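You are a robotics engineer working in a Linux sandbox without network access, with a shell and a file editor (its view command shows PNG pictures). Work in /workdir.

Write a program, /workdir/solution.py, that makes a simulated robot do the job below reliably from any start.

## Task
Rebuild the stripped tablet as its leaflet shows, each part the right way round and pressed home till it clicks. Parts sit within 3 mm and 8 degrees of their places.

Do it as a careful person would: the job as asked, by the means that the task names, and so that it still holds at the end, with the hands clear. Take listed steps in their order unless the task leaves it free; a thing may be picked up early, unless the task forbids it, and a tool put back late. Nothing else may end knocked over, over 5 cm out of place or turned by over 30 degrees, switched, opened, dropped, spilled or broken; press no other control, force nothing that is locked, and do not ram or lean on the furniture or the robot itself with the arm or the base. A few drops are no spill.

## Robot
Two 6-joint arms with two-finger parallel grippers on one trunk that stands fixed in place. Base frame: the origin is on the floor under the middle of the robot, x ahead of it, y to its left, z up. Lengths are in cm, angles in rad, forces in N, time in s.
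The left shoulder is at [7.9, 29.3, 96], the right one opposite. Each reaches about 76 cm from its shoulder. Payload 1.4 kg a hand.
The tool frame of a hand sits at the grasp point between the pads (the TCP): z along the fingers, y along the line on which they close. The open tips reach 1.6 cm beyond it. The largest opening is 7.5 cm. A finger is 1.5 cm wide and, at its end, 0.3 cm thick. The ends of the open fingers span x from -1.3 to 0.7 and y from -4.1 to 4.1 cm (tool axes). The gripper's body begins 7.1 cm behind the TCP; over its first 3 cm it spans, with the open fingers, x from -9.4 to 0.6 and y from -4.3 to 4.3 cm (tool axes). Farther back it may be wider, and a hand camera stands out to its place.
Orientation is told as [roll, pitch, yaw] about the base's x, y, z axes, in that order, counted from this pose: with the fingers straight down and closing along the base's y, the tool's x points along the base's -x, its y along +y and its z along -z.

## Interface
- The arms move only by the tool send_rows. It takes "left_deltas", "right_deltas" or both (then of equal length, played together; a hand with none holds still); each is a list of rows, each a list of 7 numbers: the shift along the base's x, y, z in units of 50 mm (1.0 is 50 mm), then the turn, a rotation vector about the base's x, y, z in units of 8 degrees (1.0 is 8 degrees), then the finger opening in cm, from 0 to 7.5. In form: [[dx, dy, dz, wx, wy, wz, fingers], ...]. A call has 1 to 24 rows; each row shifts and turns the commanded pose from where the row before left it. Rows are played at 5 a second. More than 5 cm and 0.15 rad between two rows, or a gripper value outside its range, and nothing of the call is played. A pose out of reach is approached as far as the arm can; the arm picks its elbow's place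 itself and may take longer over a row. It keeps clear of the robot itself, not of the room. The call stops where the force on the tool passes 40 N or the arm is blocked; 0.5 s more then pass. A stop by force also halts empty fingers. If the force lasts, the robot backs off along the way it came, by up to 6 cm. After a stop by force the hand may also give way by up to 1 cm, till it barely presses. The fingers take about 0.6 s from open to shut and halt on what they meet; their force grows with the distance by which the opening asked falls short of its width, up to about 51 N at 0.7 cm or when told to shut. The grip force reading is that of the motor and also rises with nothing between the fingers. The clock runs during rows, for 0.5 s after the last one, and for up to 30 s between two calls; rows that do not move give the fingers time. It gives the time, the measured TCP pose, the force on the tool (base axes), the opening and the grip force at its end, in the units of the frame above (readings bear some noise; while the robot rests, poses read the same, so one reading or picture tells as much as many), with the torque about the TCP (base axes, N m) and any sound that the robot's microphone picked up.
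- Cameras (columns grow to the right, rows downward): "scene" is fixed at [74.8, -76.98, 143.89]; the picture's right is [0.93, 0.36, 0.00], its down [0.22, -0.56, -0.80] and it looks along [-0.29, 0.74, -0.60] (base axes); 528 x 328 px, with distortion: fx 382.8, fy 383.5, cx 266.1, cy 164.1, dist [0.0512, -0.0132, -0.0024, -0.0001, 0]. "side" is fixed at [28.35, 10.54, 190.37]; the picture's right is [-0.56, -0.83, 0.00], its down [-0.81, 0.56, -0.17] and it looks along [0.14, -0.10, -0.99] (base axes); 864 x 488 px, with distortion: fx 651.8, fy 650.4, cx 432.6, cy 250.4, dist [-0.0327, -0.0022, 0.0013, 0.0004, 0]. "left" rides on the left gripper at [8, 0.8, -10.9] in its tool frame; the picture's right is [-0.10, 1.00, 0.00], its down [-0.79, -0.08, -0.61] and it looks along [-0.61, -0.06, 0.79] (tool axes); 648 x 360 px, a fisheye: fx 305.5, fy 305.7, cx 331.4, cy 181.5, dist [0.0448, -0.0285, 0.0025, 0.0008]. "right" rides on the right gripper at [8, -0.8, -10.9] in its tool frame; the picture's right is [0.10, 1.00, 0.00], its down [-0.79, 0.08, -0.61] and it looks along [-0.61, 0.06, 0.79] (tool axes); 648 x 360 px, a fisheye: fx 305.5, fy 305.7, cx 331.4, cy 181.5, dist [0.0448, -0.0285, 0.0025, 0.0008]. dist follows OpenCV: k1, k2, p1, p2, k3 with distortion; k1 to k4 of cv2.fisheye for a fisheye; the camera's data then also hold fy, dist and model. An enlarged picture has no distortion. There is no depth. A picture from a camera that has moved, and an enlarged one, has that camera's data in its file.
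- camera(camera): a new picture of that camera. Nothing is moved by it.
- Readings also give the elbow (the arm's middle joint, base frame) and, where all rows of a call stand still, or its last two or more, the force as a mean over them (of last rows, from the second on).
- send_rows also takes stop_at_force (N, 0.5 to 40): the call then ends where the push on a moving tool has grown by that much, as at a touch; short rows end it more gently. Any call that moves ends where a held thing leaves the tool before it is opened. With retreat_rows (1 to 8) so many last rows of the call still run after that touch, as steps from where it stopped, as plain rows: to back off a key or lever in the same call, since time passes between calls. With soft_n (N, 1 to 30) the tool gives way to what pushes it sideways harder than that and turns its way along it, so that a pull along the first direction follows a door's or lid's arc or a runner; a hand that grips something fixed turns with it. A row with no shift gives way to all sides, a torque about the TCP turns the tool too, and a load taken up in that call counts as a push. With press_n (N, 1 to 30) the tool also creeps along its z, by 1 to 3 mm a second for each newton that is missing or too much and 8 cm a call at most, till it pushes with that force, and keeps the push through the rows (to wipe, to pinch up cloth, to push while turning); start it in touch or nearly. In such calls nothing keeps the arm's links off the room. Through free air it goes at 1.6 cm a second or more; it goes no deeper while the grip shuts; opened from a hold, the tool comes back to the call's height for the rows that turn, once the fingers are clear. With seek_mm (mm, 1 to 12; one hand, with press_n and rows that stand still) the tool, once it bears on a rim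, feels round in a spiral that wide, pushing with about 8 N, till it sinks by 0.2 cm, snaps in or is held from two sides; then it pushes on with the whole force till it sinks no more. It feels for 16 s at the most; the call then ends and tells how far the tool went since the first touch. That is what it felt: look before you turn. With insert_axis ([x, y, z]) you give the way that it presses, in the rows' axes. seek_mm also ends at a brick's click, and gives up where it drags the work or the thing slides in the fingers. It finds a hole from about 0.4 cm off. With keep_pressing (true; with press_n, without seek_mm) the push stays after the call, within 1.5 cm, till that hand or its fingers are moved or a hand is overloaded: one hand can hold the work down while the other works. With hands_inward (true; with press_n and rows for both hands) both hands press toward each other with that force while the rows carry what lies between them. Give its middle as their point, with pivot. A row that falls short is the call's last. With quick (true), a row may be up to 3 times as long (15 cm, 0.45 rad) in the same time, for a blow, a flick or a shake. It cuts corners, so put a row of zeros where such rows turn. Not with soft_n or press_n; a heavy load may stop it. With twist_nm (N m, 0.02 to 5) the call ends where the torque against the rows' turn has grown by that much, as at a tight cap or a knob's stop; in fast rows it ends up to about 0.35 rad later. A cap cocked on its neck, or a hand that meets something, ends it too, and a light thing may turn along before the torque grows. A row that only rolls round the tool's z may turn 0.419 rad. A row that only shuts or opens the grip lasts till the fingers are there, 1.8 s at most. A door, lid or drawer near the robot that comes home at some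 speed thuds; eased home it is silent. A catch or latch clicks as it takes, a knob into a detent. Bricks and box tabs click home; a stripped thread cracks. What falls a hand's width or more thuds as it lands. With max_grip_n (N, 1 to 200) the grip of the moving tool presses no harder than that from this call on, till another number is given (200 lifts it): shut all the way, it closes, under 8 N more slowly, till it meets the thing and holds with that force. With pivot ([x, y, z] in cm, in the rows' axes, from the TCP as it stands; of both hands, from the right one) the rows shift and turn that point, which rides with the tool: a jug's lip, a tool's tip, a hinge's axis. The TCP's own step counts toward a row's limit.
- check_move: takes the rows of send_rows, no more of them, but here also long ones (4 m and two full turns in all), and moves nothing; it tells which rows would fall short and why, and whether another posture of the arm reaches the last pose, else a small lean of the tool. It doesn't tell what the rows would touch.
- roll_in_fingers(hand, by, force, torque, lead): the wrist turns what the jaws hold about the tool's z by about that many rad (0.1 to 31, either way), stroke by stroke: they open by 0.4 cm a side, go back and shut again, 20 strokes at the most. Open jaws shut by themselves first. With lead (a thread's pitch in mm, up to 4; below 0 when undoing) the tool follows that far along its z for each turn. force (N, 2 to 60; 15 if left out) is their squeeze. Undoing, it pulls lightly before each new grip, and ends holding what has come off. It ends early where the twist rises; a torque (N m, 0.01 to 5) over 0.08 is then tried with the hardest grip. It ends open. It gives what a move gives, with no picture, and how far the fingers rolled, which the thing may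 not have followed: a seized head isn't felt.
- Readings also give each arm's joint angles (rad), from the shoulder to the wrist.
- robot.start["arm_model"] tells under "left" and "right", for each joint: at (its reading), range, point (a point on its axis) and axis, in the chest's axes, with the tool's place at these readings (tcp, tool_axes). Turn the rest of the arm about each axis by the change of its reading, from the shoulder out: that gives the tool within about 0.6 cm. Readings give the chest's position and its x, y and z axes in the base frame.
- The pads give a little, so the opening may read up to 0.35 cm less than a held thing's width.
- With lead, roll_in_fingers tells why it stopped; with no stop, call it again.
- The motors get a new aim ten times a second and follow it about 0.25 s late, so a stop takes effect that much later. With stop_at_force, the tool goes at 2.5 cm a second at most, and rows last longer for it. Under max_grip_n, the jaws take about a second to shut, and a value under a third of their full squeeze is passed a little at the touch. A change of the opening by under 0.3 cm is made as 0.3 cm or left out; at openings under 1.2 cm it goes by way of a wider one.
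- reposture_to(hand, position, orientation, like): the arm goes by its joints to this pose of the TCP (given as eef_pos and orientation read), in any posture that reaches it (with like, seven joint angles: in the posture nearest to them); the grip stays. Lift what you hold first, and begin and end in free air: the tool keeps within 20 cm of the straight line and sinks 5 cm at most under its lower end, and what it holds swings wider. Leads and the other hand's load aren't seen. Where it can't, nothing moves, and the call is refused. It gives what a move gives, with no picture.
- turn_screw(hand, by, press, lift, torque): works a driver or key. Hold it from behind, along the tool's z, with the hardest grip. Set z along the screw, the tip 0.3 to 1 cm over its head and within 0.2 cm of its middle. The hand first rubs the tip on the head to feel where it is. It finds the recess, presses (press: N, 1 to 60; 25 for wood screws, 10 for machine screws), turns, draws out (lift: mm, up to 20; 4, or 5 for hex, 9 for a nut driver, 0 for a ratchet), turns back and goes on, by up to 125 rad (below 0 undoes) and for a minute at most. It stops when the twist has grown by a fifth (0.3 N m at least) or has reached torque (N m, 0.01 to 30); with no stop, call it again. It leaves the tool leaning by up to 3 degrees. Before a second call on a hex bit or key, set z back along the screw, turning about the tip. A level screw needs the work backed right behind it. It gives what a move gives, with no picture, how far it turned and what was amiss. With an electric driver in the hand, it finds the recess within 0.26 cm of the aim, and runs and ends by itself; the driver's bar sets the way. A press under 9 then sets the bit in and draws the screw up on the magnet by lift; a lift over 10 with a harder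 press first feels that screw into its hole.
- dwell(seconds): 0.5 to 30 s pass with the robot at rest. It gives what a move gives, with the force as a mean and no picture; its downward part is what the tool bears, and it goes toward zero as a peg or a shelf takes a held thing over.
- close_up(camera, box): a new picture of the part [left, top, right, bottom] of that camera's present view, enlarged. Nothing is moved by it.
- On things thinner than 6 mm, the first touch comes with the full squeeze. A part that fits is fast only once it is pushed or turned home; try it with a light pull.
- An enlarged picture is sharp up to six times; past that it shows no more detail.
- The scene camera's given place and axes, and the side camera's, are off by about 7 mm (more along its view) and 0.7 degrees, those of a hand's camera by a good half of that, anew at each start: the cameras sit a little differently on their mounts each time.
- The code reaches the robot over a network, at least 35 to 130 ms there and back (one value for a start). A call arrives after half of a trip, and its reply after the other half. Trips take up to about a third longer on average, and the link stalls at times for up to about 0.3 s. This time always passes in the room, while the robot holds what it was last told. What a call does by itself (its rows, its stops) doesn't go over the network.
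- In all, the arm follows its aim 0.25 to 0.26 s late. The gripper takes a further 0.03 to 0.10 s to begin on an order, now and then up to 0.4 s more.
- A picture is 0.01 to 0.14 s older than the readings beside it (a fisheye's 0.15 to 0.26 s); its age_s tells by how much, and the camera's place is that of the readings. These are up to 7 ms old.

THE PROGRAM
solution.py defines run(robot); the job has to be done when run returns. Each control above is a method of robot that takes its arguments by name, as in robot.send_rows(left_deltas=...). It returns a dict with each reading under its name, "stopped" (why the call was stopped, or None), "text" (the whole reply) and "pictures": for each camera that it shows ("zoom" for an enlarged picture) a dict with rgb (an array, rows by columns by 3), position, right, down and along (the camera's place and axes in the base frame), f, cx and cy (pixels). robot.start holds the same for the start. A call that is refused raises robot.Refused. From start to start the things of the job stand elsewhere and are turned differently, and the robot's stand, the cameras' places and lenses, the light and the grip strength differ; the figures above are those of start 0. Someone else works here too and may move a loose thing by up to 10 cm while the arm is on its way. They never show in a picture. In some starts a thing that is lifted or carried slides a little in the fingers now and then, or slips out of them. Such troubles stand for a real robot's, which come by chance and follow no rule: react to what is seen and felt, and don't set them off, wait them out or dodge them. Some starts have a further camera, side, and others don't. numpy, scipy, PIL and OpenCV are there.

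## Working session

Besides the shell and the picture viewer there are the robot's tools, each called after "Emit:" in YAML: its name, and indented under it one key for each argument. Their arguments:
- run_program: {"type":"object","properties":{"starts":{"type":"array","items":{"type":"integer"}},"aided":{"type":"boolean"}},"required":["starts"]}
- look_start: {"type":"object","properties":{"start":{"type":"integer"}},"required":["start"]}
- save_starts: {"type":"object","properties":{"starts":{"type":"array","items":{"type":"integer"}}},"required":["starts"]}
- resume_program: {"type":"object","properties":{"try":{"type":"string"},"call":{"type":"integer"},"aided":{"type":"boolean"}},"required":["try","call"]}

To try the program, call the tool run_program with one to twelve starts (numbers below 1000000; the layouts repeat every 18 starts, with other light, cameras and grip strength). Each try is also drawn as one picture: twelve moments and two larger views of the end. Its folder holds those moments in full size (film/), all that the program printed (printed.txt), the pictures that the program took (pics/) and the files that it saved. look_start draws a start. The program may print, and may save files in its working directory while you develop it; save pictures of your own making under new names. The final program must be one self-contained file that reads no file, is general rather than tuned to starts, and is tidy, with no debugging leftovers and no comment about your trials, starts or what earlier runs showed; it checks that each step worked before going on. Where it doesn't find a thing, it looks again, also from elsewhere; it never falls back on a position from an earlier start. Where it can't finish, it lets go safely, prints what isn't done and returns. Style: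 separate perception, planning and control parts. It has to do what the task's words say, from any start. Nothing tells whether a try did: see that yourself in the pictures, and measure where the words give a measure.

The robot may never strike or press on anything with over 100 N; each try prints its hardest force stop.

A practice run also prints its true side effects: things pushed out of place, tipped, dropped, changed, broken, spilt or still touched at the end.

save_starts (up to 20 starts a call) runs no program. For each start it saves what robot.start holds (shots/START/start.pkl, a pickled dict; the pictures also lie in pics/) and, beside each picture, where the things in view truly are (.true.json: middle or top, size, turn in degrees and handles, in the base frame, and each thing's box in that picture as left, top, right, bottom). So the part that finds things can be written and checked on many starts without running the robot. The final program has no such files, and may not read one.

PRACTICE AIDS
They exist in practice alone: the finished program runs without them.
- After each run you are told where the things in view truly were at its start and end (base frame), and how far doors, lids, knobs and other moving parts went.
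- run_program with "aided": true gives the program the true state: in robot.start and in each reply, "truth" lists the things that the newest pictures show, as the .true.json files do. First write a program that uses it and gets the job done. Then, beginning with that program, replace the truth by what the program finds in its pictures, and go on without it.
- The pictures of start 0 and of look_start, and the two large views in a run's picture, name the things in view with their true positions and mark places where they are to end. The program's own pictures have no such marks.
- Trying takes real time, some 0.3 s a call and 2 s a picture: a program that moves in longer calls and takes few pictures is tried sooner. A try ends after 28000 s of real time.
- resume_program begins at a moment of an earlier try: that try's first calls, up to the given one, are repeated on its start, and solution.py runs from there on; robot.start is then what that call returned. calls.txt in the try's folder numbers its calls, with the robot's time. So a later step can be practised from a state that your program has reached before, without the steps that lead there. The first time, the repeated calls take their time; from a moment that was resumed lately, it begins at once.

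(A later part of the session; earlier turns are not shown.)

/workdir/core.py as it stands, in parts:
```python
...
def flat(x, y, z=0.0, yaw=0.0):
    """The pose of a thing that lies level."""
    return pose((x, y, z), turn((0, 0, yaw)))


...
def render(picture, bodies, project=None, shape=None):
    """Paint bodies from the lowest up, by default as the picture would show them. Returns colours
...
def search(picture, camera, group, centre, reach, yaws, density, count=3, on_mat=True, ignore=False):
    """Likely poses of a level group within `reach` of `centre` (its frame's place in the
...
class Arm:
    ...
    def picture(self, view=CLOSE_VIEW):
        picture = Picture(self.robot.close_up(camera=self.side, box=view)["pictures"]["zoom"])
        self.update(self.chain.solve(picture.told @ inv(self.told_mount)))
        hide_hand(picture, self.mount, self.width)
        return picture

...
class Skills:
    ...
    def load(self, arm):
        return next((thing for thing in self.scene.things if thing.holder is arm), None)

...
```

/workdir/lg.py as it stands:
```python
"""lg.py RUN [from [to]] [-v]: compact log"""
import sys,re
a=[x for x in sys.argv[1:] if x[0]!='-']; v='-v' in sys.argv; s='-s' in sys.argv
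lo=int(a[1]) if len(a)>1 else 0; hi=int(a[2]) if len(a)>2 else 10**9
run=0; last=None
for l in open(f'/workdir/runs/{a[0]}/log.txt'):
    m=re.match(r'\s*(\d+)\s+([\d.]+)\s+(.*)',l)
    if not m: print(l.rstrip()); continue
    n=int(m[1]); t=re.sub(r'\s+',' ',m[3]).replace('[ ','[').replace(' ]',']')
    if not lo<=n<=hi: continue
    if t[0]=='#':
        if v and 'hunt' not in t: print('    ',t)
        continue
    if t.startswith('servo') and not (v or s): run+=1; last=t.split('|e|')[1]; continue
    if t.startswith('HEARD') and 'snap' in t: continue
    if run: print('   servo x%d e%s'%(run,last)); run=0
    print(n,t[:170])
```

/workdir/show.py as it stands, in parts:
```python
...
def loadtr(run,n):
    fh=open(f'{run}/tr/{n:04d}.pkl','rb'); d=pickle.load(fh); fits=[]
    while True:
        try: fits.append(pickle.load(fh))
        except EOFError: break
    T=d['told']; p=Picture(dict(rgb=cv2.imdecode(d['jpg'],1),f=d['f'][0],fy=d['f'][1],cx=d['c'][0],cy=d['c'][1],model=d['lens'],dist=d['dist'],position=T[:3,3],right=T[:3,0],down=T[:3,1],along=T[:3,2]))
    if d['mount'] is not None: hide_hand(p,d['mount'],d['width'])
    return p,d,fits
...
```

View /workdir/runs/031_start48/film.png

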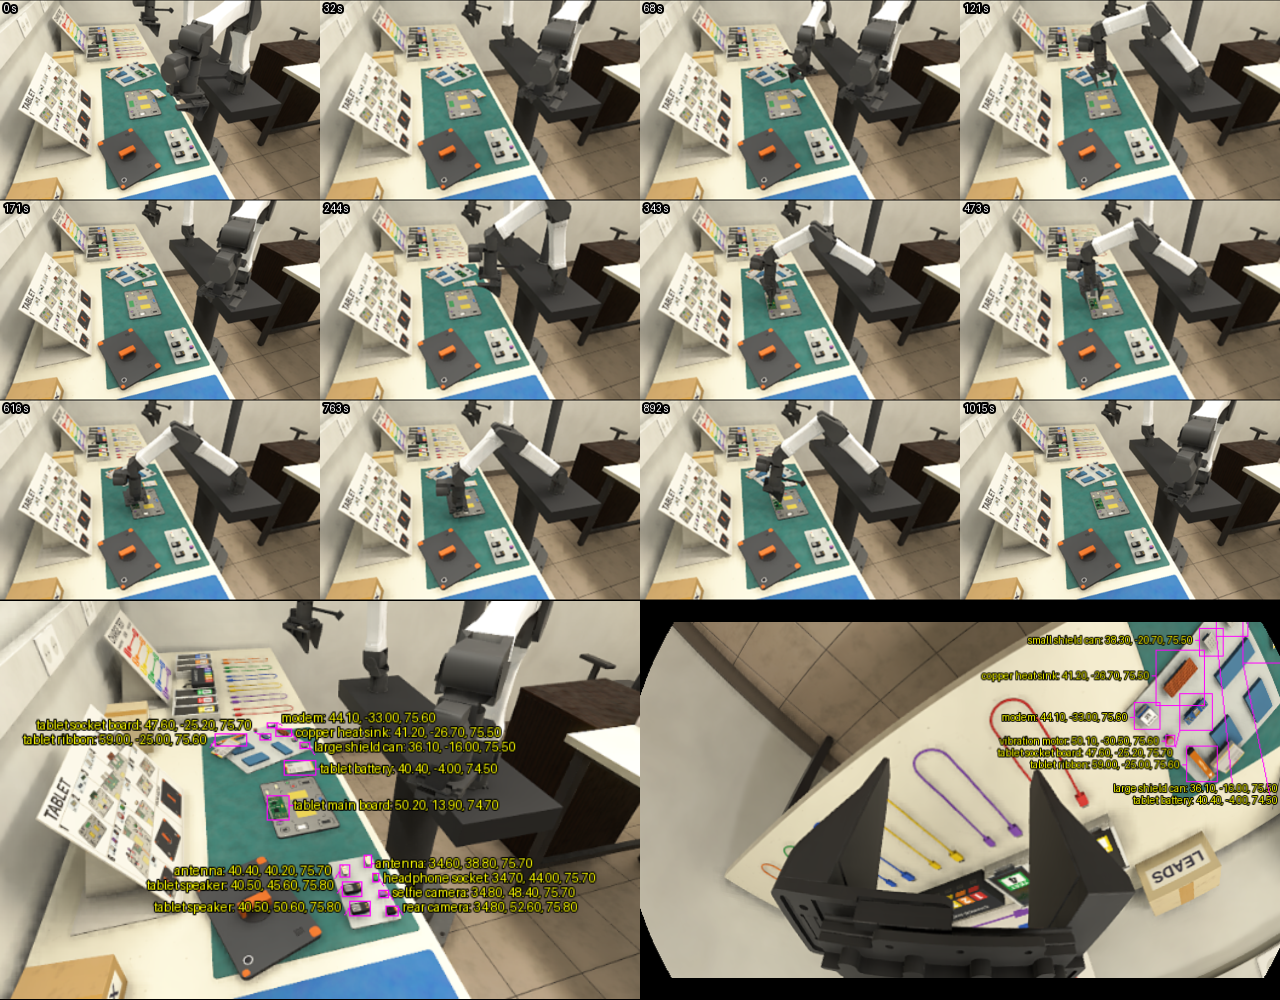

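```bash
cd /workdir; grep -n "HEARD\|pushed" runs/031_start48/log.txt | head -24 | cut -c1-150; python lg.py 031_start48 229 277 -v | cut -c1-160; grep -h -B3 -A3 "heard: pop" runs/031_start{38,49,50}/log.txt | cut -c1-150
```

```text
208: 244  345.4    pushed 12 lag 6.7 tip [-0.197 -0.055  0.117]
209: 245  347.2    HEARD heard: snap
210: 245  347.2    pushed 18 lag 9.4 tip [-0.176 -0.049  0.065]
211: 247  350.1    HEARD heard: pop
224: 271  385.3    pushed 12 lag 6.5 tip [-0.112 -0.209  0.192]
225: 272  387.2    pushed 18 lag 9.2 tip [-0.14  -0.213  0.199]
226: 273  389.0    HEARD heard: snap
227: 273  389.0    pushed 24 lag 11.8 tip [-0.126 -0.203  0.089]
228: 274  390.1    HEARD heard: pop
229: 275  391.9    HEARD heard: snap
250: 304  434.7    pushed 12 lag 6.7 tip [-0.016  0.026  0.084]
251: 305  436.6    pushed 18 lag 9.4 tip [-0.027  0.     0.094]
252: 306  438.3    pushed 24 lag 12.0 tip [-0.028  0.007  0.06 ]
260: 320  457.8    pushed 12 lag 6.1 tip [-0.059 -0.116  0.102]
261: 321  459.6    pushed 18 lag 8.6 tip [-0.05  -0.128  0.111]
262: 322  461.4    pushed 24 lag 11.0 tip [-0.052 -0.194  0.125]
263: 323  463.1    pushed 30 lag 13.4 tip [-0.056 -0.177  0.065]
284: 356  505.1    pushed 12 lag 5.9 tip [-0.129 -0.248  0.078]
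285: 357  506.9    pushed 18 lag 8.3 tip [-0.113 -0.212  0.079]
286: 358  508.8    pushed 24 lag 10.7 tip [-0.119 -0.225  0.08 ]
287: 359  510.6    pushed 30 lag 13.0 tip [-0.129 -0.259  0.086]
295: 373  527.5    pushed 12 lag 6.0 tip [-0.044 -0.133  0.06 ]
296: 374  529.2    pushed 18 lag 8.5 tip [-0.044 -0.135  0.05 ]
297: 375  531.0    pushed 24 lag 11.0 tip [-0.032 -0.11   0.048]
     #75 sight 0.81 1133
     #75 measure main board 0.77 638
229 landed [-0.002 0.055 0.019 0.005 -0.005 -0.003] gap -0.02 drop 0.21
     #76 sight 0.88 1457
     #76 measure main board 0.82 731
233 lies [0.042 -0.014 0. 0. 0. -0.032]
     #77 sight 0.94 1569
     #78 sight 0.94 1054
238 servo [0.56 0.103 -0.014 -0.018 -0.011] z -0.41 |e| 1.9
     #79 sight 0.92 1073
240 servo [0.224 -0.079 -0.002 -0.007 -0.009] z -0.43 |e| 0.8
244 pushed 12 lag 6.7 tip [-0.197 -0.055 0.117]
245 pushed 18 lag 9.4 tip [-0.176 -0.049 0.065]
247 HEARD heard: pop
248 route left cost 0.6 + 0.2 pitch 20 at [-0.25 0. -0.12] w 4.0 open 4.5 6.0 final tilt 0.00
     #80 sight 0.91 1337
     #80 measure main board 0.89 779
     #81 sight 0.81 1137
     #81 measure main board 0.85 770
253 servo [0.057 0.547 0.005 -0.019 0.009] z -0.09 |e| 2.8
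     #82 sight 0.80 1029
     #82 measure main board 0.85 775
255 servo [-0.113 0.071 0.011 -0.003 0.003] z -0.05 |e| 0.7
262 SETBACK the fingers missed the main board
     #83 sight 0.79 999
267 servo [0.226 0.123 -0.009 -0.018 -0.003] z 0.12 |e| 0.9
271 pushed 12 lag 6.5 tip [-0.112 -0.209 0.192]
272 pushed 18 lag 9.2 tip [-0.14 -0.213 0.199]
273 pushed 24 lag 11.8 tip [-0.126 -0.203 0.089]
274 HEARD heard: pop
277 route left cost 1.0 + 0.4 pitch 0 at [-1.3 0. -0.12] w 4.0 open 4.5 6.0 final tilt 0.00
 251  353.9    pushed 18 lag 13.5 tip [ 0.042 -0.314  0.075]
 252  355.8    HEARD heard: snap
 252  355.8    pushed 24 lag 17.4 tip [ 0.049 -0.38   0.043]
 254  358.8    HEARD heard: pop
 256  361.0    haul 2.1 against 6.8 [-4.596 -3.857  0.   ]
 256  361.0    slide main board right spot [ 3.3  -0.7   0.23] shift [-4.596 -3.857  0.   ] pitch 20
 259  372.1         #72 sight 0.93 920
--
1362 1641.7       servo [ 0.004 -0.019 -0.002 -0.     0.001] z 0.14 |e| 0.1
1366 1647.5    HEARD heard: snap
1366 1647.5    pushed 12 lag 6.0 tip [-0.079 -0.063  0.22 ]
1367 1648.8    HEARD heard: pop
1369 1651.3    refasten socket board
1372 1655.7         #391 sight 0.86 1607
1374 1657.4         #392 sight 0.83 1122
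--
 910 1139.5         #274 sight 0.89 1621
 910 1139.5         #274 measure motor 1.00 32
 910 1139.5    landed [ 0.026 -0.034 -0.01  -0.005 -0.002 -0.001] gap -0.01 drop 0.04
 912 1141.5    HEARD heard: pop
 916 1145.6         #275 sight 0.88 1911
 916 1145.6         #275 measure motor 0.93 65
 916 1145.6    lies [ 0.033  0.032  0.     0.     0.    -0.005]
```

```bash
cd /workdir; cat show.py | head -40
```

```text
from vt import *
import sys
def loadtr(run,n):
    fh=open(f'{run}/tr/{n:04d}.pkl','rb'); d=pickle.load(fh); fits=[]
    while True:
        try: fits.append(pickle.load(fh))
        except EOFError: break
    T=d['told']; p=Picture(dict(rgb=cv2.imdecode(d['jpg'],1),f=d['f'][0],fy=d['f'][1],cx=d['c'][0],cy=d['c'][1],model=d['lens'],dist=d['dist'],position=T[:3,3],right=T[:3,0],down=T[:3,1],along=T[:3,2]))
    if d['mount'] is not None: hide_hand(p,d['mount'],d['width'])
    return p,d,fits
B=lambda g:[(MODELS[k],T) for k,T in g]
def draw(run,n,crop=None,up=1,plain=False):
    p,d,fits=loadtr(run,n); im=cv2.resize(p.rgb.astype(np.uint8),None,fx=up,fy=up,interpolation=cv2.INTER_CUBIC)
    for tag,g,c,s in ([] if plain else fits):
        e=find_edges(p,B(g),B(c),1,4) if g else None
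        if e is None: continue
        uv=p.project(e.points); hit=((abs(e.places-(uv*e.normals).sum(1)[:,None])<1.5)&(e.strength>0)).any(1)
        for (u,v),h in zip(((uv+.5)*up-.5).round().astype(int),hit): im[v:v+2-h,u:u+2-h]=((0,255,0) if tag=='sight' else (0,255,255)) if h else (255,0,255)
    if crop: im=im[crop[1]*up:crop[3]*up,crop[0]*up:crop[2]*up].copy()
    cv2.putText(im,f'#{n}',(3,14),0,.5,(255,255,0)); return im
if __name__=='__main__':
    run='runs/'+sys.argv[1]; mode=sys.argv[2]
    crop,up,cols,w={'f':(None,1,3,500),'F':(None,1,3,None),'c':((214,310,454,550),2,4,None),'m':((164,260,504,600),1,5,None)}[mode[0]]
    ims=[draw(run,int(n),crop,up,mode.endswith('p')) for n in sys.argv[3:]]
    mont(ims,min(cols,len(ims)),'v/a.png',w)
```

```bash
cd /workdir; python lg.py 031_start46 1366 1640 | cut -c1-190 | sed 's/the commanded pose is now the measured one//; s/(hand on something outside)//' | head -90; grep -c "snap" runs/031_start46/log.txt;  grep "snap" runs/031_start46/log.txt | tail -3
```

```text
1366 DONE battery [0.005 0.027 0. 0. 0. -0.005] 
1366 CHECKPOINT 1366 == fit cover pics 424 real 1946s cpu 128s
1366 route left cost 0.7 + 0.1 pitch 10 at [-0.4 0. 1.9] w 6.2 open 6.7 7.5 final tilt 0.00
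1372 SETBACK the cover has moved
1372 route left cost 2.2 + 0.1 pitch 10 at [-0.4 0. 1.9] w 6.2 open 6.7 7.5 final tilt 0.00
   servo x4 e 1.0
1387 closed w 6.18 tips at [-0.644 0.012 1.96]
1398 watch [-0.014 -0.15 5.706 0.003 0.005 -0.006] 
1400 watch [0.007 -0.152 0.935 -0.002 0.008 -0.006] 
   servo x1 e 10.7
1403 watch [0.067 -0.067 1.057 0.001 0.006 -0.006] 
   servo x1 e 10.0
1405 watch [0.207 0.16 1.047 0.009 0. -0.003] 
   servo x1 e 4.5
1407 watch [0.147 0.332 1.064 0.016 0.004 -0.] 
   servo x1 e 2.6
1409 watch [0.28 0.419 1.063 0.019 -0.001 -0.001] 
   servo x1 e 1.2
1412 watch [-0.015 -0.009 0.303 -0.001 0.008 -0.001] 
1412 landed [-0.013 -0.008 0.063 -0. 0.009 -0.001] gap -0.04 drop 0.00
1416 watch [-0.001 0.001 0.264 -0. 0.003 -0.007] 
1416 lies [-0.001 0.001 0.024 -0. 0.003 -0.007]
   servo x2 e 0.2
1429 pushed 12 lag 3.8 tip [-0.012 0.086 3.109]
1430 pushed 18 lag 5.3 tip [-0.004 0.073 3.115]
1431 STOPPED send_rows stopped in row 4 (left hand): the force on the tool passed its limit at 40 N (the readings are from after the stop); the commanded pose is now the measu
1433 SETBACK stopped in row 4 (left hand): the force on the tool passed its limit at 40 N (the readings are from after the stop); 
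   servo x2 e 0.5
1445 pushed 12 lag 2.7 tip [-7.877 -2.825 0.869]
1446 pushed 18 lag 3.8 tip [-7.884 -2.827 0.87]
1447 pushed 24 lag 4.8 tip [-7.892 -2.828 0.87]
1448 pushed 30 lag 5.9 tip [-7.883 -2.832 0.87]
1449 pushed 36 lag 6.9 tip [-7.876 -2.826 0.87]
1456 watch [-0.019 0.013 0.133 0.001 0.003 -0.005] 
   servo x2 e 0.3
1470 pushed 12 lag 5.4 tip [7.852 2.924 0.754]
1471 pushed 18 lag 7.5 tip [7.847 2.928 0.743]
1472 pushed 24 lag 9.7 tip [7.844 2.915 0.766]
1473 pushed 30 lag 11.9 tip [7.847 2.922 0.766]
1474 STOPPED send_rows stopped in row 5 (left hand): the arm was blocked ; 
1476 SETBACK stopped in row 5 (left hand): the arm was blocked ; 
   servo x2 e 0.6
1487 pushed 12 lag 3.9 tip [-0.066 -0.09 3.133]
1488 pushed 18 lag 5.3 tip [-0.073 -0.09 3.133]
1489 pushed 24 lag 6.8 tip [-0.059 -0.094 3.128]
1490 pushed 30 lag 8.3 tip [-0.057 -0.085 3.131]
1491 pushed 36 lag 9.8 tip [-0.058 -0.119 3.111]
1498 watch [-0.018 -0.007 0.153 0.001 0.003 -0.006] 
1498 route left cost 0.1 + 0.1 pitch 10 at [-0. -0.4 1.9] w 2.4 open 2.9 4.359999999999999 final tilt 0.00
   servo x3 e 0.7
1512 closed w 2.35 tips at [-0.001 -0.445 1.873]
1521 watch [-0.072 -0.022 5.392 -0.001 0.004 -0.002] 
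1523 watch [-0.176 -0.214 0.881 -0.01 0.009 -0.002] 
   servo x1 e 13.0
1527 watch [-0.11 -0.128 1.034 -0.006 0.007 -0.002] 
   servo x1 e 12.4
1529 watch [0.137 0.285 1.018 0.008 -0.002 -0.002] 
   servo x1 e 2.6
1531 watch [0.223 0.378 1.027 0.012 -0.005 -0.002] 
   servo x1 e 0.8
1534 watch [-0.029 -0.019 0.3 -0.006 0.006 -0.002] 
1534 landed [-0.028 -0.016 0.06 -0.006 0.006 -0.002] gap -0.06 drop 0.00
1538 watch [0.027 0.006 0.26 -0. 0.003 -0.003] 
1538 lies [0.027 0.006 0.02 -0. 0.003 -0.003]
   servo x1 e 0.7
1548 pushed 12 lag 3.7 tip [-0.174 0.074 3.139]
1549 pushed 18 lag 5.2 tip [-0.178 0.075 3.122]
1550 pushed 24 lag 6.7 tip [-0.175 0.06 3.122]
1551 pushed 30 lag 8.1 tip [-0.14 0.076 3.022]
1552 pushed 36 lag 9.6 tip [-0.15 0.072 3.014]
1559 watch [0.001 0.034 0.106 0. 0.004 -0.002] 
   servo x2 e 0.4
1573 pushed 12 lag 2.7 tip [-8.088 -2.994 0.874]
1574 pushed 18 lag 3.7 tip [-8.085 -2.995 0.874]
1575 pushed 24 lag 4.8 tip [-8.091 -3.015 0.873]
1576 pushed 30 lag 5.8 tip [-8.072 -3.011 0.869]
1577 pushed 36 lag 6.9 tip [-8.067 -3.02 0.862]
1584 watch [0.001 0.036 0.102 0.001 0.003 -0.002] 
   servo x1 e 0.9
1596 pushed 12 lag 5.3 tip [7.827 2.763 0.821]
1597 pushed 18 lag 7.5 tip [7.827 2.763 0.797]
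1598 pushed 24 lag 9.7 tip [7.845 2.742 0.807]
1599 pushed 30 lag 11.9 tip [7.857 2.738 0.807]
1600 STOPPED send_rows stopped in row 5 (left hand): the arm was blocked ; 
1602 SETBACK stopped in row 5 (left hand): the arm was blocked ; 
   servo x1 e 1.1
1611 pushed 12 lag 3.7 tip [-0.273 -0.114 3.19]
1612 pushed 18 lag 5.2 tip [-0.26 -0.112 3.189]
1613 pushed 24 lag 6.7 tip [-0.262 -0.103 3.222]
1614 pushed 30 lag 8.2 tip [-0.223 -0.114 3.199]
17
1197 1379.5    HEARD heard: snap
1275 1478.8    HEARD heard: snap
1361 1591.4    HEARD heard: snap
```

View /workdir/runs/031_start46/film.png

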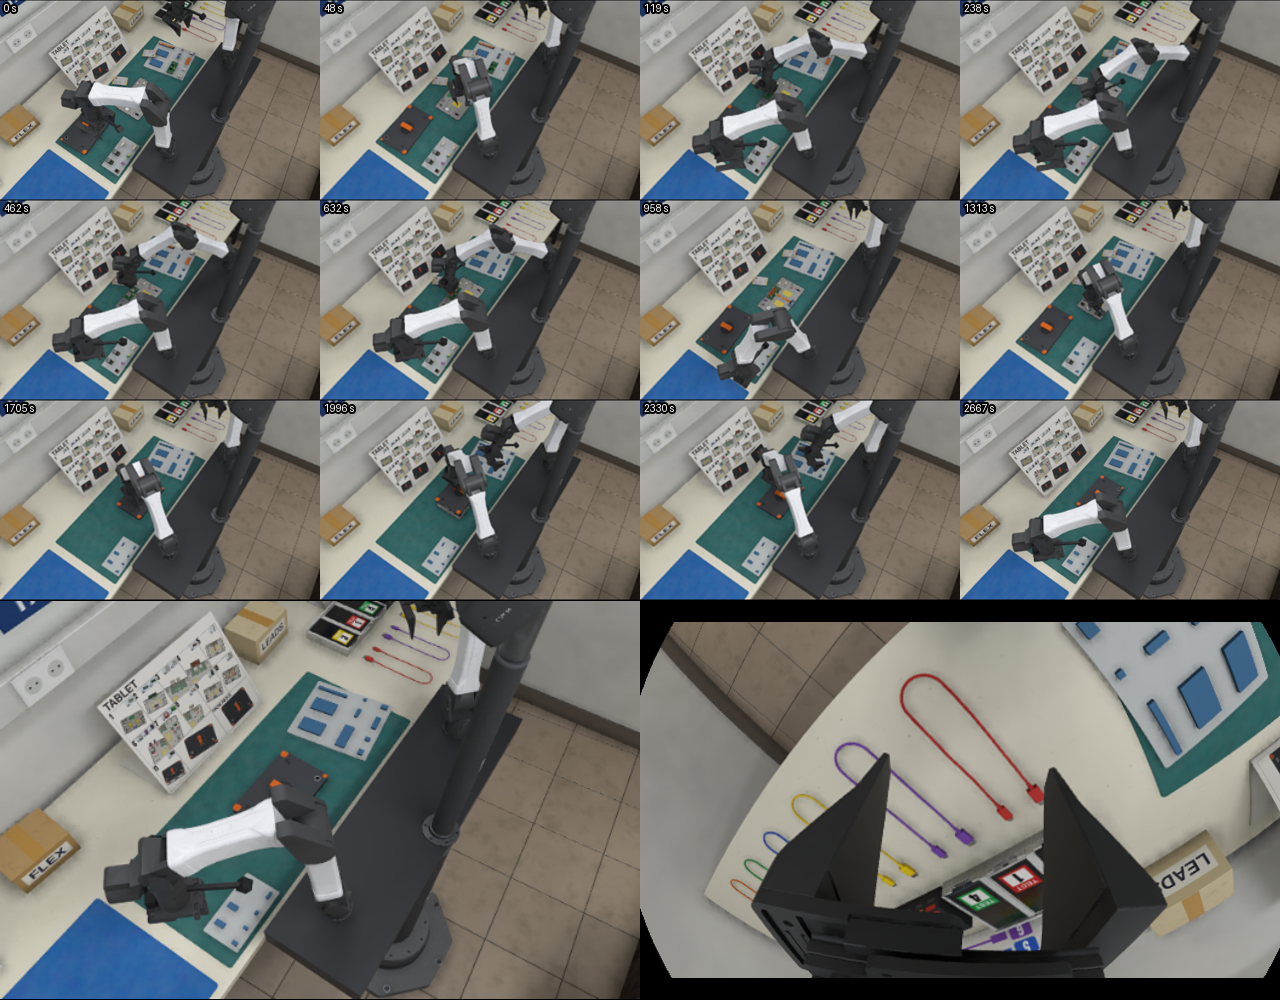

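```bash
cd /workdir; grep "locate cover" runs/031_start46/log.txt; python lg.py 031_start46 1366 1400 -v | cut -c1-120 | head -30; sed -n 1,479p src/20_vision.py | grep -n "^def \|^class \|    def "; awk '/^def likeness/,/^def clutter/' src/20_vision.py; awk '/^def render/,/^def [a-q]/' src/20_vision.py
```

```text
  19   16.8         #7 locate cover scene 0.33 135
  19   16.8         #7 locate cover scene 0.31 128
  20   16.8         #8 locate cover scene 0.38 165
  20   16.8         #8 locate cover scene 0.37 151
  21   16.8         #9 locate cover scene 0.30 112
  21   16.8         #9 locate cover scene 0.44 174
  24   23.3         #10 locate cover left 0.52 288
  24   23.3         #10 locate cover left 0.56 312
     #406 sight 0.83 2031
     #406 measure battery 0.86 467
1366 DONE battery [0.005 0.027 0. 0. 0. -0.005] 
1366 CHECKPOINT 1366 == fit cover pics 424 real 1946s cpu 128s
1366 route left cost 0.7 + 0.1 pitch 10 at [-0.4 0. 1.9] w 6.2 open 6.7 7.5 final tilt 0.00
     #407 sight 0.00 0
     #407 measure cover 0.07 48
     #407 measure cover 0.56 441
     #408 sight 0.00 0
     #408 measure cover 0.63 368
     #408 measure cover 0.63 366
1372 SETBACK the cover has moved
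1372 route left cost 2.2 + 0.1 pitch 10 at [-0.4 0. 1.9] w 6.2 open 6.7 7.5 final tilt 0.00
     #409 sight 0.00 0
     #409 measure cover 0.55 403
     #409 measure cover 0.56 409
     #410 sight 0.00 0
     #410 measure cover 0.60 376
     #410 measure cover 0.60 376
1377 servo [0.174 -0.663 0.013 -0.046 -0.007] z 0.23 |e| 4.0
     #411 sight 0.00 0
     #411 measure cover 0.61 372
     #411 measure cover 0.61 372
1379 servo [0.085 -0.007 0.008 -0.018 -0.004] z 0.19 |e| 0.9
     #412 sight 0.00 0
     #412 measure cover 0.61 265
     #412 measure cover 0.62 266
1382 servo [0.212 0.218 0.008 -0.013 0.032] z 0.46 |e| 1.2
     #413 sight 0.00 0
     #413 measure cover 0.62 261
8:class Picture:
11:    def __init__(self, data):
23:    def stencil(self, colour):
31:    def project(self, points):
46:    def shows(self, uv, margin=0):
53:    def blurred(self, scale):
59:    def pattern(self):
66:def sample(image, uv, interpolation=cv2.INTER_LINEAR):
73:def facing(model, T):
78:def render(picture, bodies, project=None, shape=None):
88:    def paint(uv, colour, light, face):
111:def edge_points(model, T):
129:def find_edges(picture, group, context, scale, reach):
184:def fit(picture, group, pivot, sigma, context=(), slack=0.3, start=None, riders=()):
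224:def edge_field(rgb, floor):
233:def unsigned(gx, gy):
238:def search(picture, camera, group, centre, reach, yaws, density, count=3, on_mat=True, ignore=False):
260:    def onto_plane(points):
292:def outlines(picture, bodies):
298:def likeness(picture, model, T):
320:def clutter(picture, model, T):
342:def hide_hand(picture, mount, width):
351:def paint_hull(mask, picture, corners):
358:def find_fingertips(pictures, mount, width):
388:class Anchor:
394:    def __init__(self, guess):
397:    def jolt(self, distance):
401:class Belief:
412:    def __init__(self, chain):
415:    def _describe(self, q, anchor):
423:    def _kernel(self, these, those):
434:    def note(self, q, anchor, hand, covariance):
448:    def knows(self, anchor):
451:    def error(self, q, anchor):
456:    def doubt(self, q, anchor):
465:    def hand(self, q, anchor):
469:    def tool(self, hand, anchor, rounds=3, q=None):
478:    def joints(self, hand, anchor):
def likeness(picture, model, T):
    """How well the colours on a body's upturned faces match the picture's, from 0 to 1."""
    model, T = facing(model, T)
    colours, faces = render(picture, [(model, T)])
    faces[picture.hidden] = -1
    sides = (0, 1) if abs(picture.told[2, :3] @ T[:3, 2]) < 0.8 else (0,)
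    ratios, areas = [], []
    matt = {b.colour for b in model.blocks if b.z1 > b.z0 or not b.shiny}
    for colour, side in itertools.product(sorted(matt), sides):
        where = np.isin(faces, [2 * k + side for k, b in enumerate(model.blocks) if b.colour == colour])
        if where.sum() >= 12:
            ratios.append(np.log((np.median(picture.rgb[where], 0) + 30) / (colours[where][0] + 30)))
            areas.append(where.sum())
    if not ratios:
        return 0.0
    ratios, weights = np.array(ratios), np.power(areas, 0.25)
    light = ratios.mean(1)
    tint = np.linalg.norm(ratios - light[:, None], axis=1)
    light -= np.clip(np.average(light, weights=weights), -0.35, 0.35)
    return float(np.exp(-np.average((tint / 0.3) ** 2 + (light / 0.5) ** 2, weights=weights)))


def clutter(picture, model, T):
def render(picture, bodies, project=None, shape=None):
    """Paint bodies from the lowest up, by default as the picture would show them. Returns colours
    and, per pixel, the number of the face that shows: 2 * block for a top, one more for a side."""
    project, shape = project or picture.project, shape or picture.shape
    bodies = [facing(*body) for body in bodies]
    colours = np.empty(shape + (3,), np.float32)
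    colours[:] = MAT
    faces = np.full(shape, -1, np.float32)
    firsts = np.cumsum([0] + [len(model.blocks) for model, _ in bodies])

    def paint(uv, colour, light, face):
        outline = np.round(np.clip(uv, -4000, 4000) * 16).astype(np.int32)
        cv2.fillConvexPoly(colours, outline, [light * value for value in colour], shift=4)
        cv2.fillConvexPoly(faces, outline, float(face), shift=4)

    up = min(bodies, key=lambda body: body[0].level)[1][:3, 2]
    for k in np.argsort([up @ T[:3, 3] + model.level for model, T in bodies], kind="stable"):
        model, T = bodies[k]
        shade = 0.45 * (picture.told[2, :3] @ T[:3, 2]) ** 2
        for index, b in enumerate(model.blocks, firsts[k]):
            n = len(b.outline)
            points = apply(T, np.c_[np.r_[b.outline, b.foot], np.repeat([b.z1, b.z0], n)])
            if points[:, 2].max() < 1:
                continue
            uv = project(points)
            if (uv.max(0) < 0).any() or (uv.min(0) > shape[::-1]).any():
                continue
            if b.z1 > b.z0:
                paint(cv2.convexHull(uv.astype(np.float32))[:, 0], b.colour, 1 - shade, 2 * index + 1)
            paint(uv[:n], b.colour, 0.55 + shade, 2 * index)
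    return colours, faces


def edge_points(model, T):
```

```bash
cd /workdir; python show.py 031_start46 f 7 8 9 10 407 408
```

```text
(no output)
```

View /workdir/v/a.png

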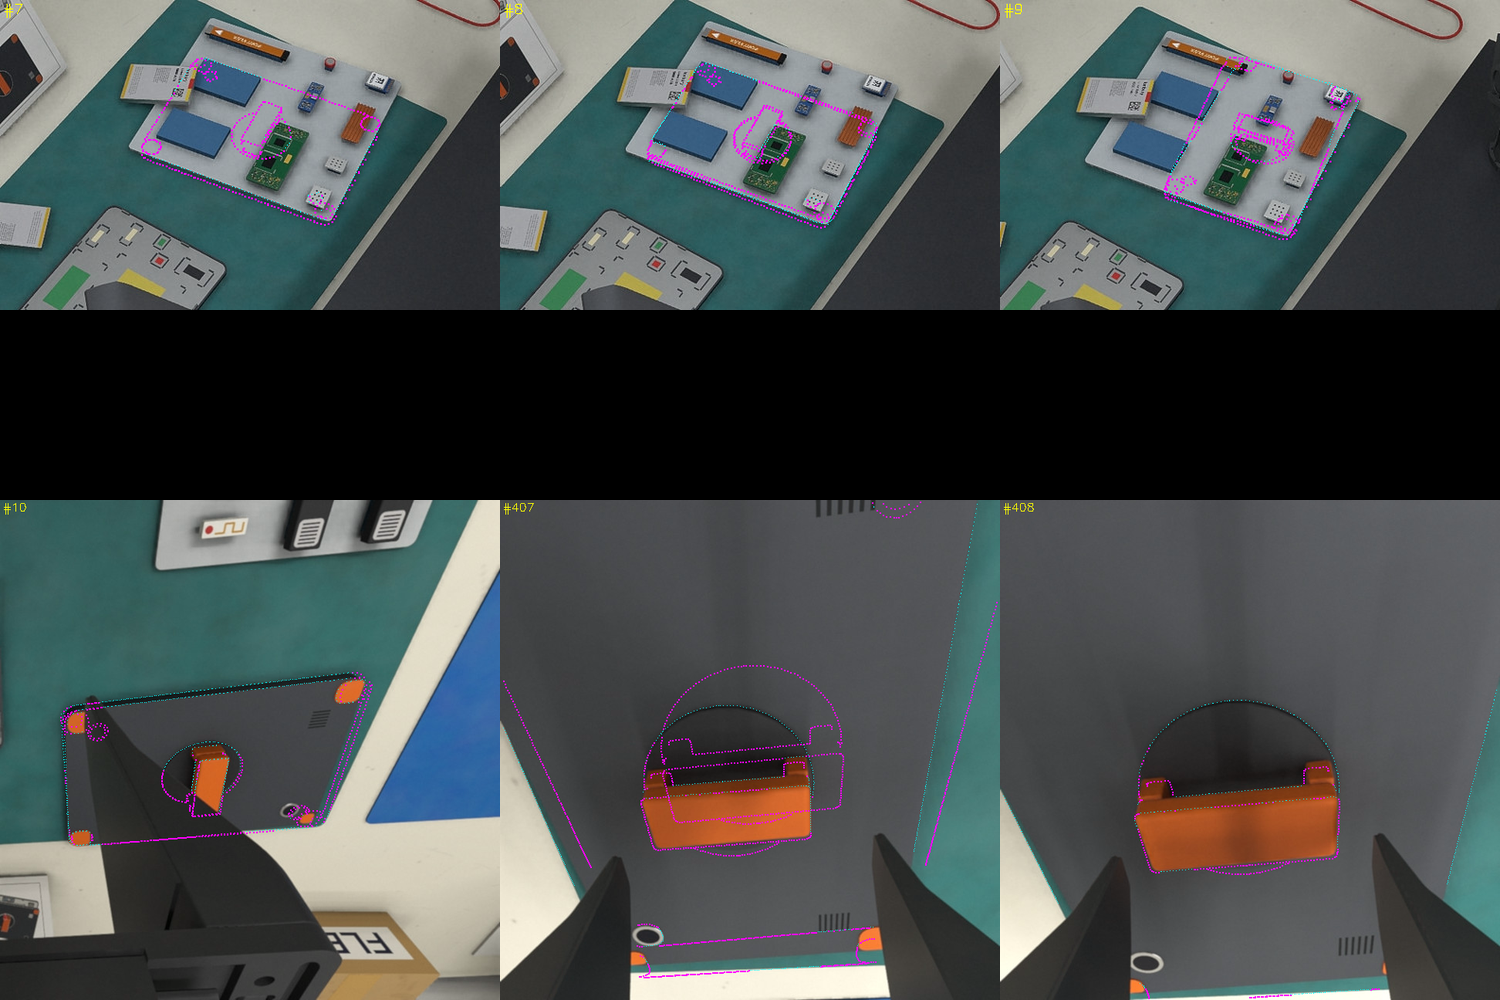

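```bash
cd /workdir; cat > t46.py <<'E'
from show import *
import glob,collections,time,re
def way_round(picture, model, T):
    """How much better a picture shows a body at T than turned half round: 1 for sure, -1 for surely not."""
    (this, faces), (other, others) = (render(picture, [(model, U)]) for U in (T, T @ flat(0, 0, 0, np.pi)))
    shown = ((faces >= 0) & (others >= 0) & ~picture.hidden)[..., None].astype(np.float32)
    scale = np.clip(0.08 * picture.f[0] / T[2, 3], 1, 3)
    def detail(image):
        mean = lambda sigma: cv2.GaussianBlur(image * shown, (0, 0), sigma) / (cv2.GaussianBlur(shown, (0, 0), sigma)[..., None] + 0.01)
        return (mean(scale) - mean(5 * scale)) * shown
    gain = (picture.rgb * shown).sum() / ((this * shown).sum() + 1)
    difference, seen = detail(gain * (this - other) / 2), detail(picture.rgb - gain * (this + other) / 2)
    return (difference * seen).sum() / ((difference ** 2).sum() + 1), (difference ** 2).sum()/scale**2
res=collections.defaultdict(list); rng=np.random.default_rng(0)
for run in sorted(glob.glob('runs/031_start*')):
    items=collections.defaultdict(list)
    for l in open(run+'/log.txt'):
        m=re.search(r'#(\d+) measure (.*) ([\d.]+) (\d+)$',l)
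        if m and float(m[3])>.5 and m[2] not in SYMMETRY: items[m[2]].append(int(m[1]))
    for k,ns in items.items():
        ns=sorted(set(ns)); ns=ns if k=='cover' and len(ns)<30 else rng.choice(ns,min(len(ns),30 if k=='cover' else 5),replace=False)
        for n in ns:
            p,d,fits=loadtr(run,n); f=max((f for f in fits if f[0]=='measure '+k),key=lambda f:f[3])
            t0=time.time(); w,e=way_round(p,MODELS[k],f[1][0][1]); res[k].append((run[-2:],n,w,e,time.time()-t0))
pickle.dump(dict(res),open('t46.pkl','wb'))
for k,r in res.items():
    for bad in ((0,1) if k=='cover' else (0,)):
        a=np.array([x[2:] for x in r if (k=='cover' and x[0]=='46')==bad])
        print(k,len(a),'w',np.percentile(a[:,0],(0,5,50,95,100)).round(2),'log e',np.log10(1+np.percentile(a[:,1],(0,10,50,100))).round(1),'t %.2f'%a[:,2].mean(),[(x[0],int(x[1]),round(float(x[2]),2),round(float(np.log10(1+x[3])),1)) for x in sorted([x for x in r if (k=='cover' and x[0]=='46')==bad],key=lambda x:x[2]*(1-2*bad))[:3]])
E
python t46.py
```

```text
battery 60 w [0.48 0.51 0.8  1.13 1.25] log e [5.3 5.5 5.6 5.8] t 0.15 [('40', 316, 0.48, 5.6), ('38', 38, 0.51, 5.3), ('40', 315, 0.51, 5.5)]
main board 60 w [0.7  0.71 0.92 1.1  1.14] log e [5.5 5.7 5.9 6.5] t 0.15 [('40', 30, 0.7, 5.7), ('40', 33, 0.7, 5.6), ('40', 34, 0.71, 5.7)]
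socket board 55 w [0.03 0.48 0.84 1.24 1.3 ] log e [4.7 4.9 5.1 5.5] t 0.15 [('50', 65, 0.03, 5.2), ('49', 107, 0.38, 5.2), ('49', 109, 0.48, 5.2)]
ribbon 55 w [0.6  1.03 1.11 1.2  1.32] log e [4.7 5.1 5.4 5.7] t 0.14 [('50', 198, 0.6, 5.3), ('50', 196, 1.0, 5.2), ('50', 214, 1.03, 5.7)]
modem 55 w [-0.29  0.4   0.88  1.02  1.22] log e [5.1 5.3 5.5 6. ] t 0.15 [('52', 129, -0.29, 5.2), ('52', 130, 0.1, 5.1), ('52', 131, 0.16, 5.2)]
selfie camera 55 w [0.47 0.52 0.78 1.07 1.16] log e [4.2 4.5 4.7 5.3] t 0.15 [('43', 165, 0.47, 5.0), ('43', 179, 0.47, 5.2), ('43', 164, 0.5, 5.0)]
rear camera 55 w [0.58 0.63 0.9  1.61 1.69] log e [4.3 4.5 4.8 5.4] t 0.14 [('50', 256, 0.58, 4.8), ('50', 259, 0.6, 4.8), ('46', 263, 0.61, 4.3)]
headphone socket 55 w [0.18 0.49 0.94 1.24 1.37] log e [4.2 4.5 4.8 5.5] t 0.15 [('41', 218, 0.18, 5.1), ('51', 254, 0.39, 4.8), ('52', 204, 0.45, 5.1)]
antenna 55 w [0.4  0.72 0.86 1.11 1.2 ] log e [4.4 4.8 5.1 5.5] t 0.16 [('47', 383, 0.4, 4.5), ('47', 390, 0.58, 4.4), ('43', 251, 0.71, 5.0)]
speaker 55 w [0.84 0.85 0.95 1.05 1.08] log e [5.1 5.4 5.6 6.1] t 0.15 [('41', 274, 0.84, 5.4), ('38', 326, 0.85, 5.5), ('46', 355, 0.85, 5.5)]
cover 221 w [-0.98  0.    0.82  1.12  1.49] log e [0.  4.9 5.8 6.5] t 0.12 [('39', 385, -0.98, 4.4), ('40', 343, -0.12, 4.3), ('47', 492, -0.01, 5.0)]
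cover 30 w [-1.1  -1.08 -0.44 -0.26  1.05] log e [5.2 5.3 6.1 6.2] t 0.12 [('46', 410, 1.05, 5.4), ('46', 423, -0.25, 6.1), ('46', 416, -0.27, 6.1)]
```

```bash
cd /workdir; python - <<'E'
import pickle,numpy as np
r=pickle.load(open('t46.pkl','rb'))['cover']
for run in ('46','39','40','47','49'):
    print(run,' '.join('%d:%.1f/%.1f'%(x[1],x[2],np.log10(1+x[3])) for x in sorted(r) if x[0]==run))
E
python show.py 031_start46 f 410 416 423; cp v/a.png v/b.png; python show.py 031_start39 f 385 400 405; python -c "
import cv2,numpy as np
cv2.imwrite('v/a.png',np.vstack([cv2.imread('v/b.png'),cv2.imread('v/a.png')]))"
```

```text
46 410:1.1/5.4 416:-0.3/6.1 423:-0.2/6.1 440:-1.1/5.4 443:-0.3/6.1 448:-0.4/6.2 451:-0.4/6.2 463:-1.1/5.3 464:-1.1/5.3 469:-0.4/6.1 470:-0.4/6.2 472:-0.4/6.2 473:-0.4/6.1 474:-0.5/6.1 487:-0.4/6.1 492:-1.1/5.3 495:-0.4/6.2 497:-0.4/6.2 507:-0.5/6.1 513:-0.4/6.2 515:-1.1/5.5 516:-1.0/5.3 517:-1.1/5.3 519:-1.1/5.2 520:-0.3/6.2 523:-0.4/6.2 528:-0.4/6.1 543:-1.1/5.5 544:-1.0/5.3 555:-0.5/6.1
39 385:-1.0/4.4 386:0.4/5.7 387:0.3/5.5 388:0.2/5.4 389:0.1/5.1 390:0.0/5.1 391:0.0/5.0 392:0.8/6.2 393:0.8/6.3 394:0.8/6.3 395:0.8/6.4 396:0.8/6.3 397:0.8/6.3 398:0.8/6.3 400:0.8/6.3
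40 325:1.2/4.5 326:0.0/0.0 327:0.0/0.0 331:0.7/5.1 332:0.5/5.0 333:0.6/4.7 334:0.6/4.7 335:0.6/4.8 336:0.7/4.3 339:0.8/5.1 340:0.6/5.1 341:0.6/4.8 342:0.6/4.8 343:-0.1/4.3 347:0.0/4.3 348:0.5/5.2 349:0.5/5.9 350:0.4/5.7 352:0.4/5.6 354:0.3/5.3 355:0.3/5.4 356:0.9/6.2 357:0.8/6.3 358:0.8/6.2 359:0.8/6.2 360:0.9/6.2 361:0.8/6.2 362:0.9/6.2 363:0.8/6.2 366:0.8/6.3
47 483:1.0/5.5 484:1.0/5.8 485:1.1/5.9 486:1.0/5.2 487:0.5/5.6 488:0.2/5.1 489:0.2/5.1 490:0.2/5.1 491:0.0/5.0 492:-0.0/5.0 493:0.0/5.0 494:0.0/5.0 495:0.9/6.2 496:0.8/6.3 497:0.8/6.3 498:0.8/6.3 499:0.8/6.3 500:0.9/6.3 501:0.9/6.3 502:0.9/6.3 503:0.9/6.2 504:0.9/6.3 505:0.8/6.3 506:0.8/6.3 509:0.8/6.3
49 428:0.3/6.0 429:0.3/5.9 430:0.4/5.9 431:1.1/5.6 432:1.1/5.5 433:1.1/5.4 434:1.1/5.2 435:1.1/5.3 436:1.0/5.3 437:1.1/5.2 438:1.1/5.2 439:1.1/5.1 440:0.7/5.7 441:0.3/5.4 442:0.6/5.8 443:0.6/5.7 444:0.4/5.4 445:0.3/5.2 446:0.3/5.2 447:0.3/5.3 448:0.9/6.2 449:0.8/6.2 450:0.9/6.2 451:0.9/6.1 452:0.9/6.1 453:0.9/6.1 454:0.8/6.2 457:0.8/6.1Traceback (most recent call last):
  File "/workdir/show.py", line 24, in <module>
    ims=[draw(run,int(n),crop,up,mode.endswith('p')) for n in sys.argv[3:]]
         ~~~~^^^^^^^^^^^^^^^^^^^^^^^^^^^^^^^^^^^^^^^
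  File "/workdir/show.py", line 13, in draw
    p,d,fits=loadtr(run,n); im=cv2.resize(p.rgb.astype(np.uint8),None,fx=up,fy=up,interpolation=cv2.INTER_CUBIC)
             ~~~~~~^^^^^^^
  File "/workdir/show.py", line 4, in loadtr
    fh=open(f'{run}/tr/{n:04d}.pkl','rb'); d=pickle.load(fh); fits=[]
FileNotFoundError: [Errno 2] No such file or directory: 'runs/031_start39/tr/0405.pkl'
```

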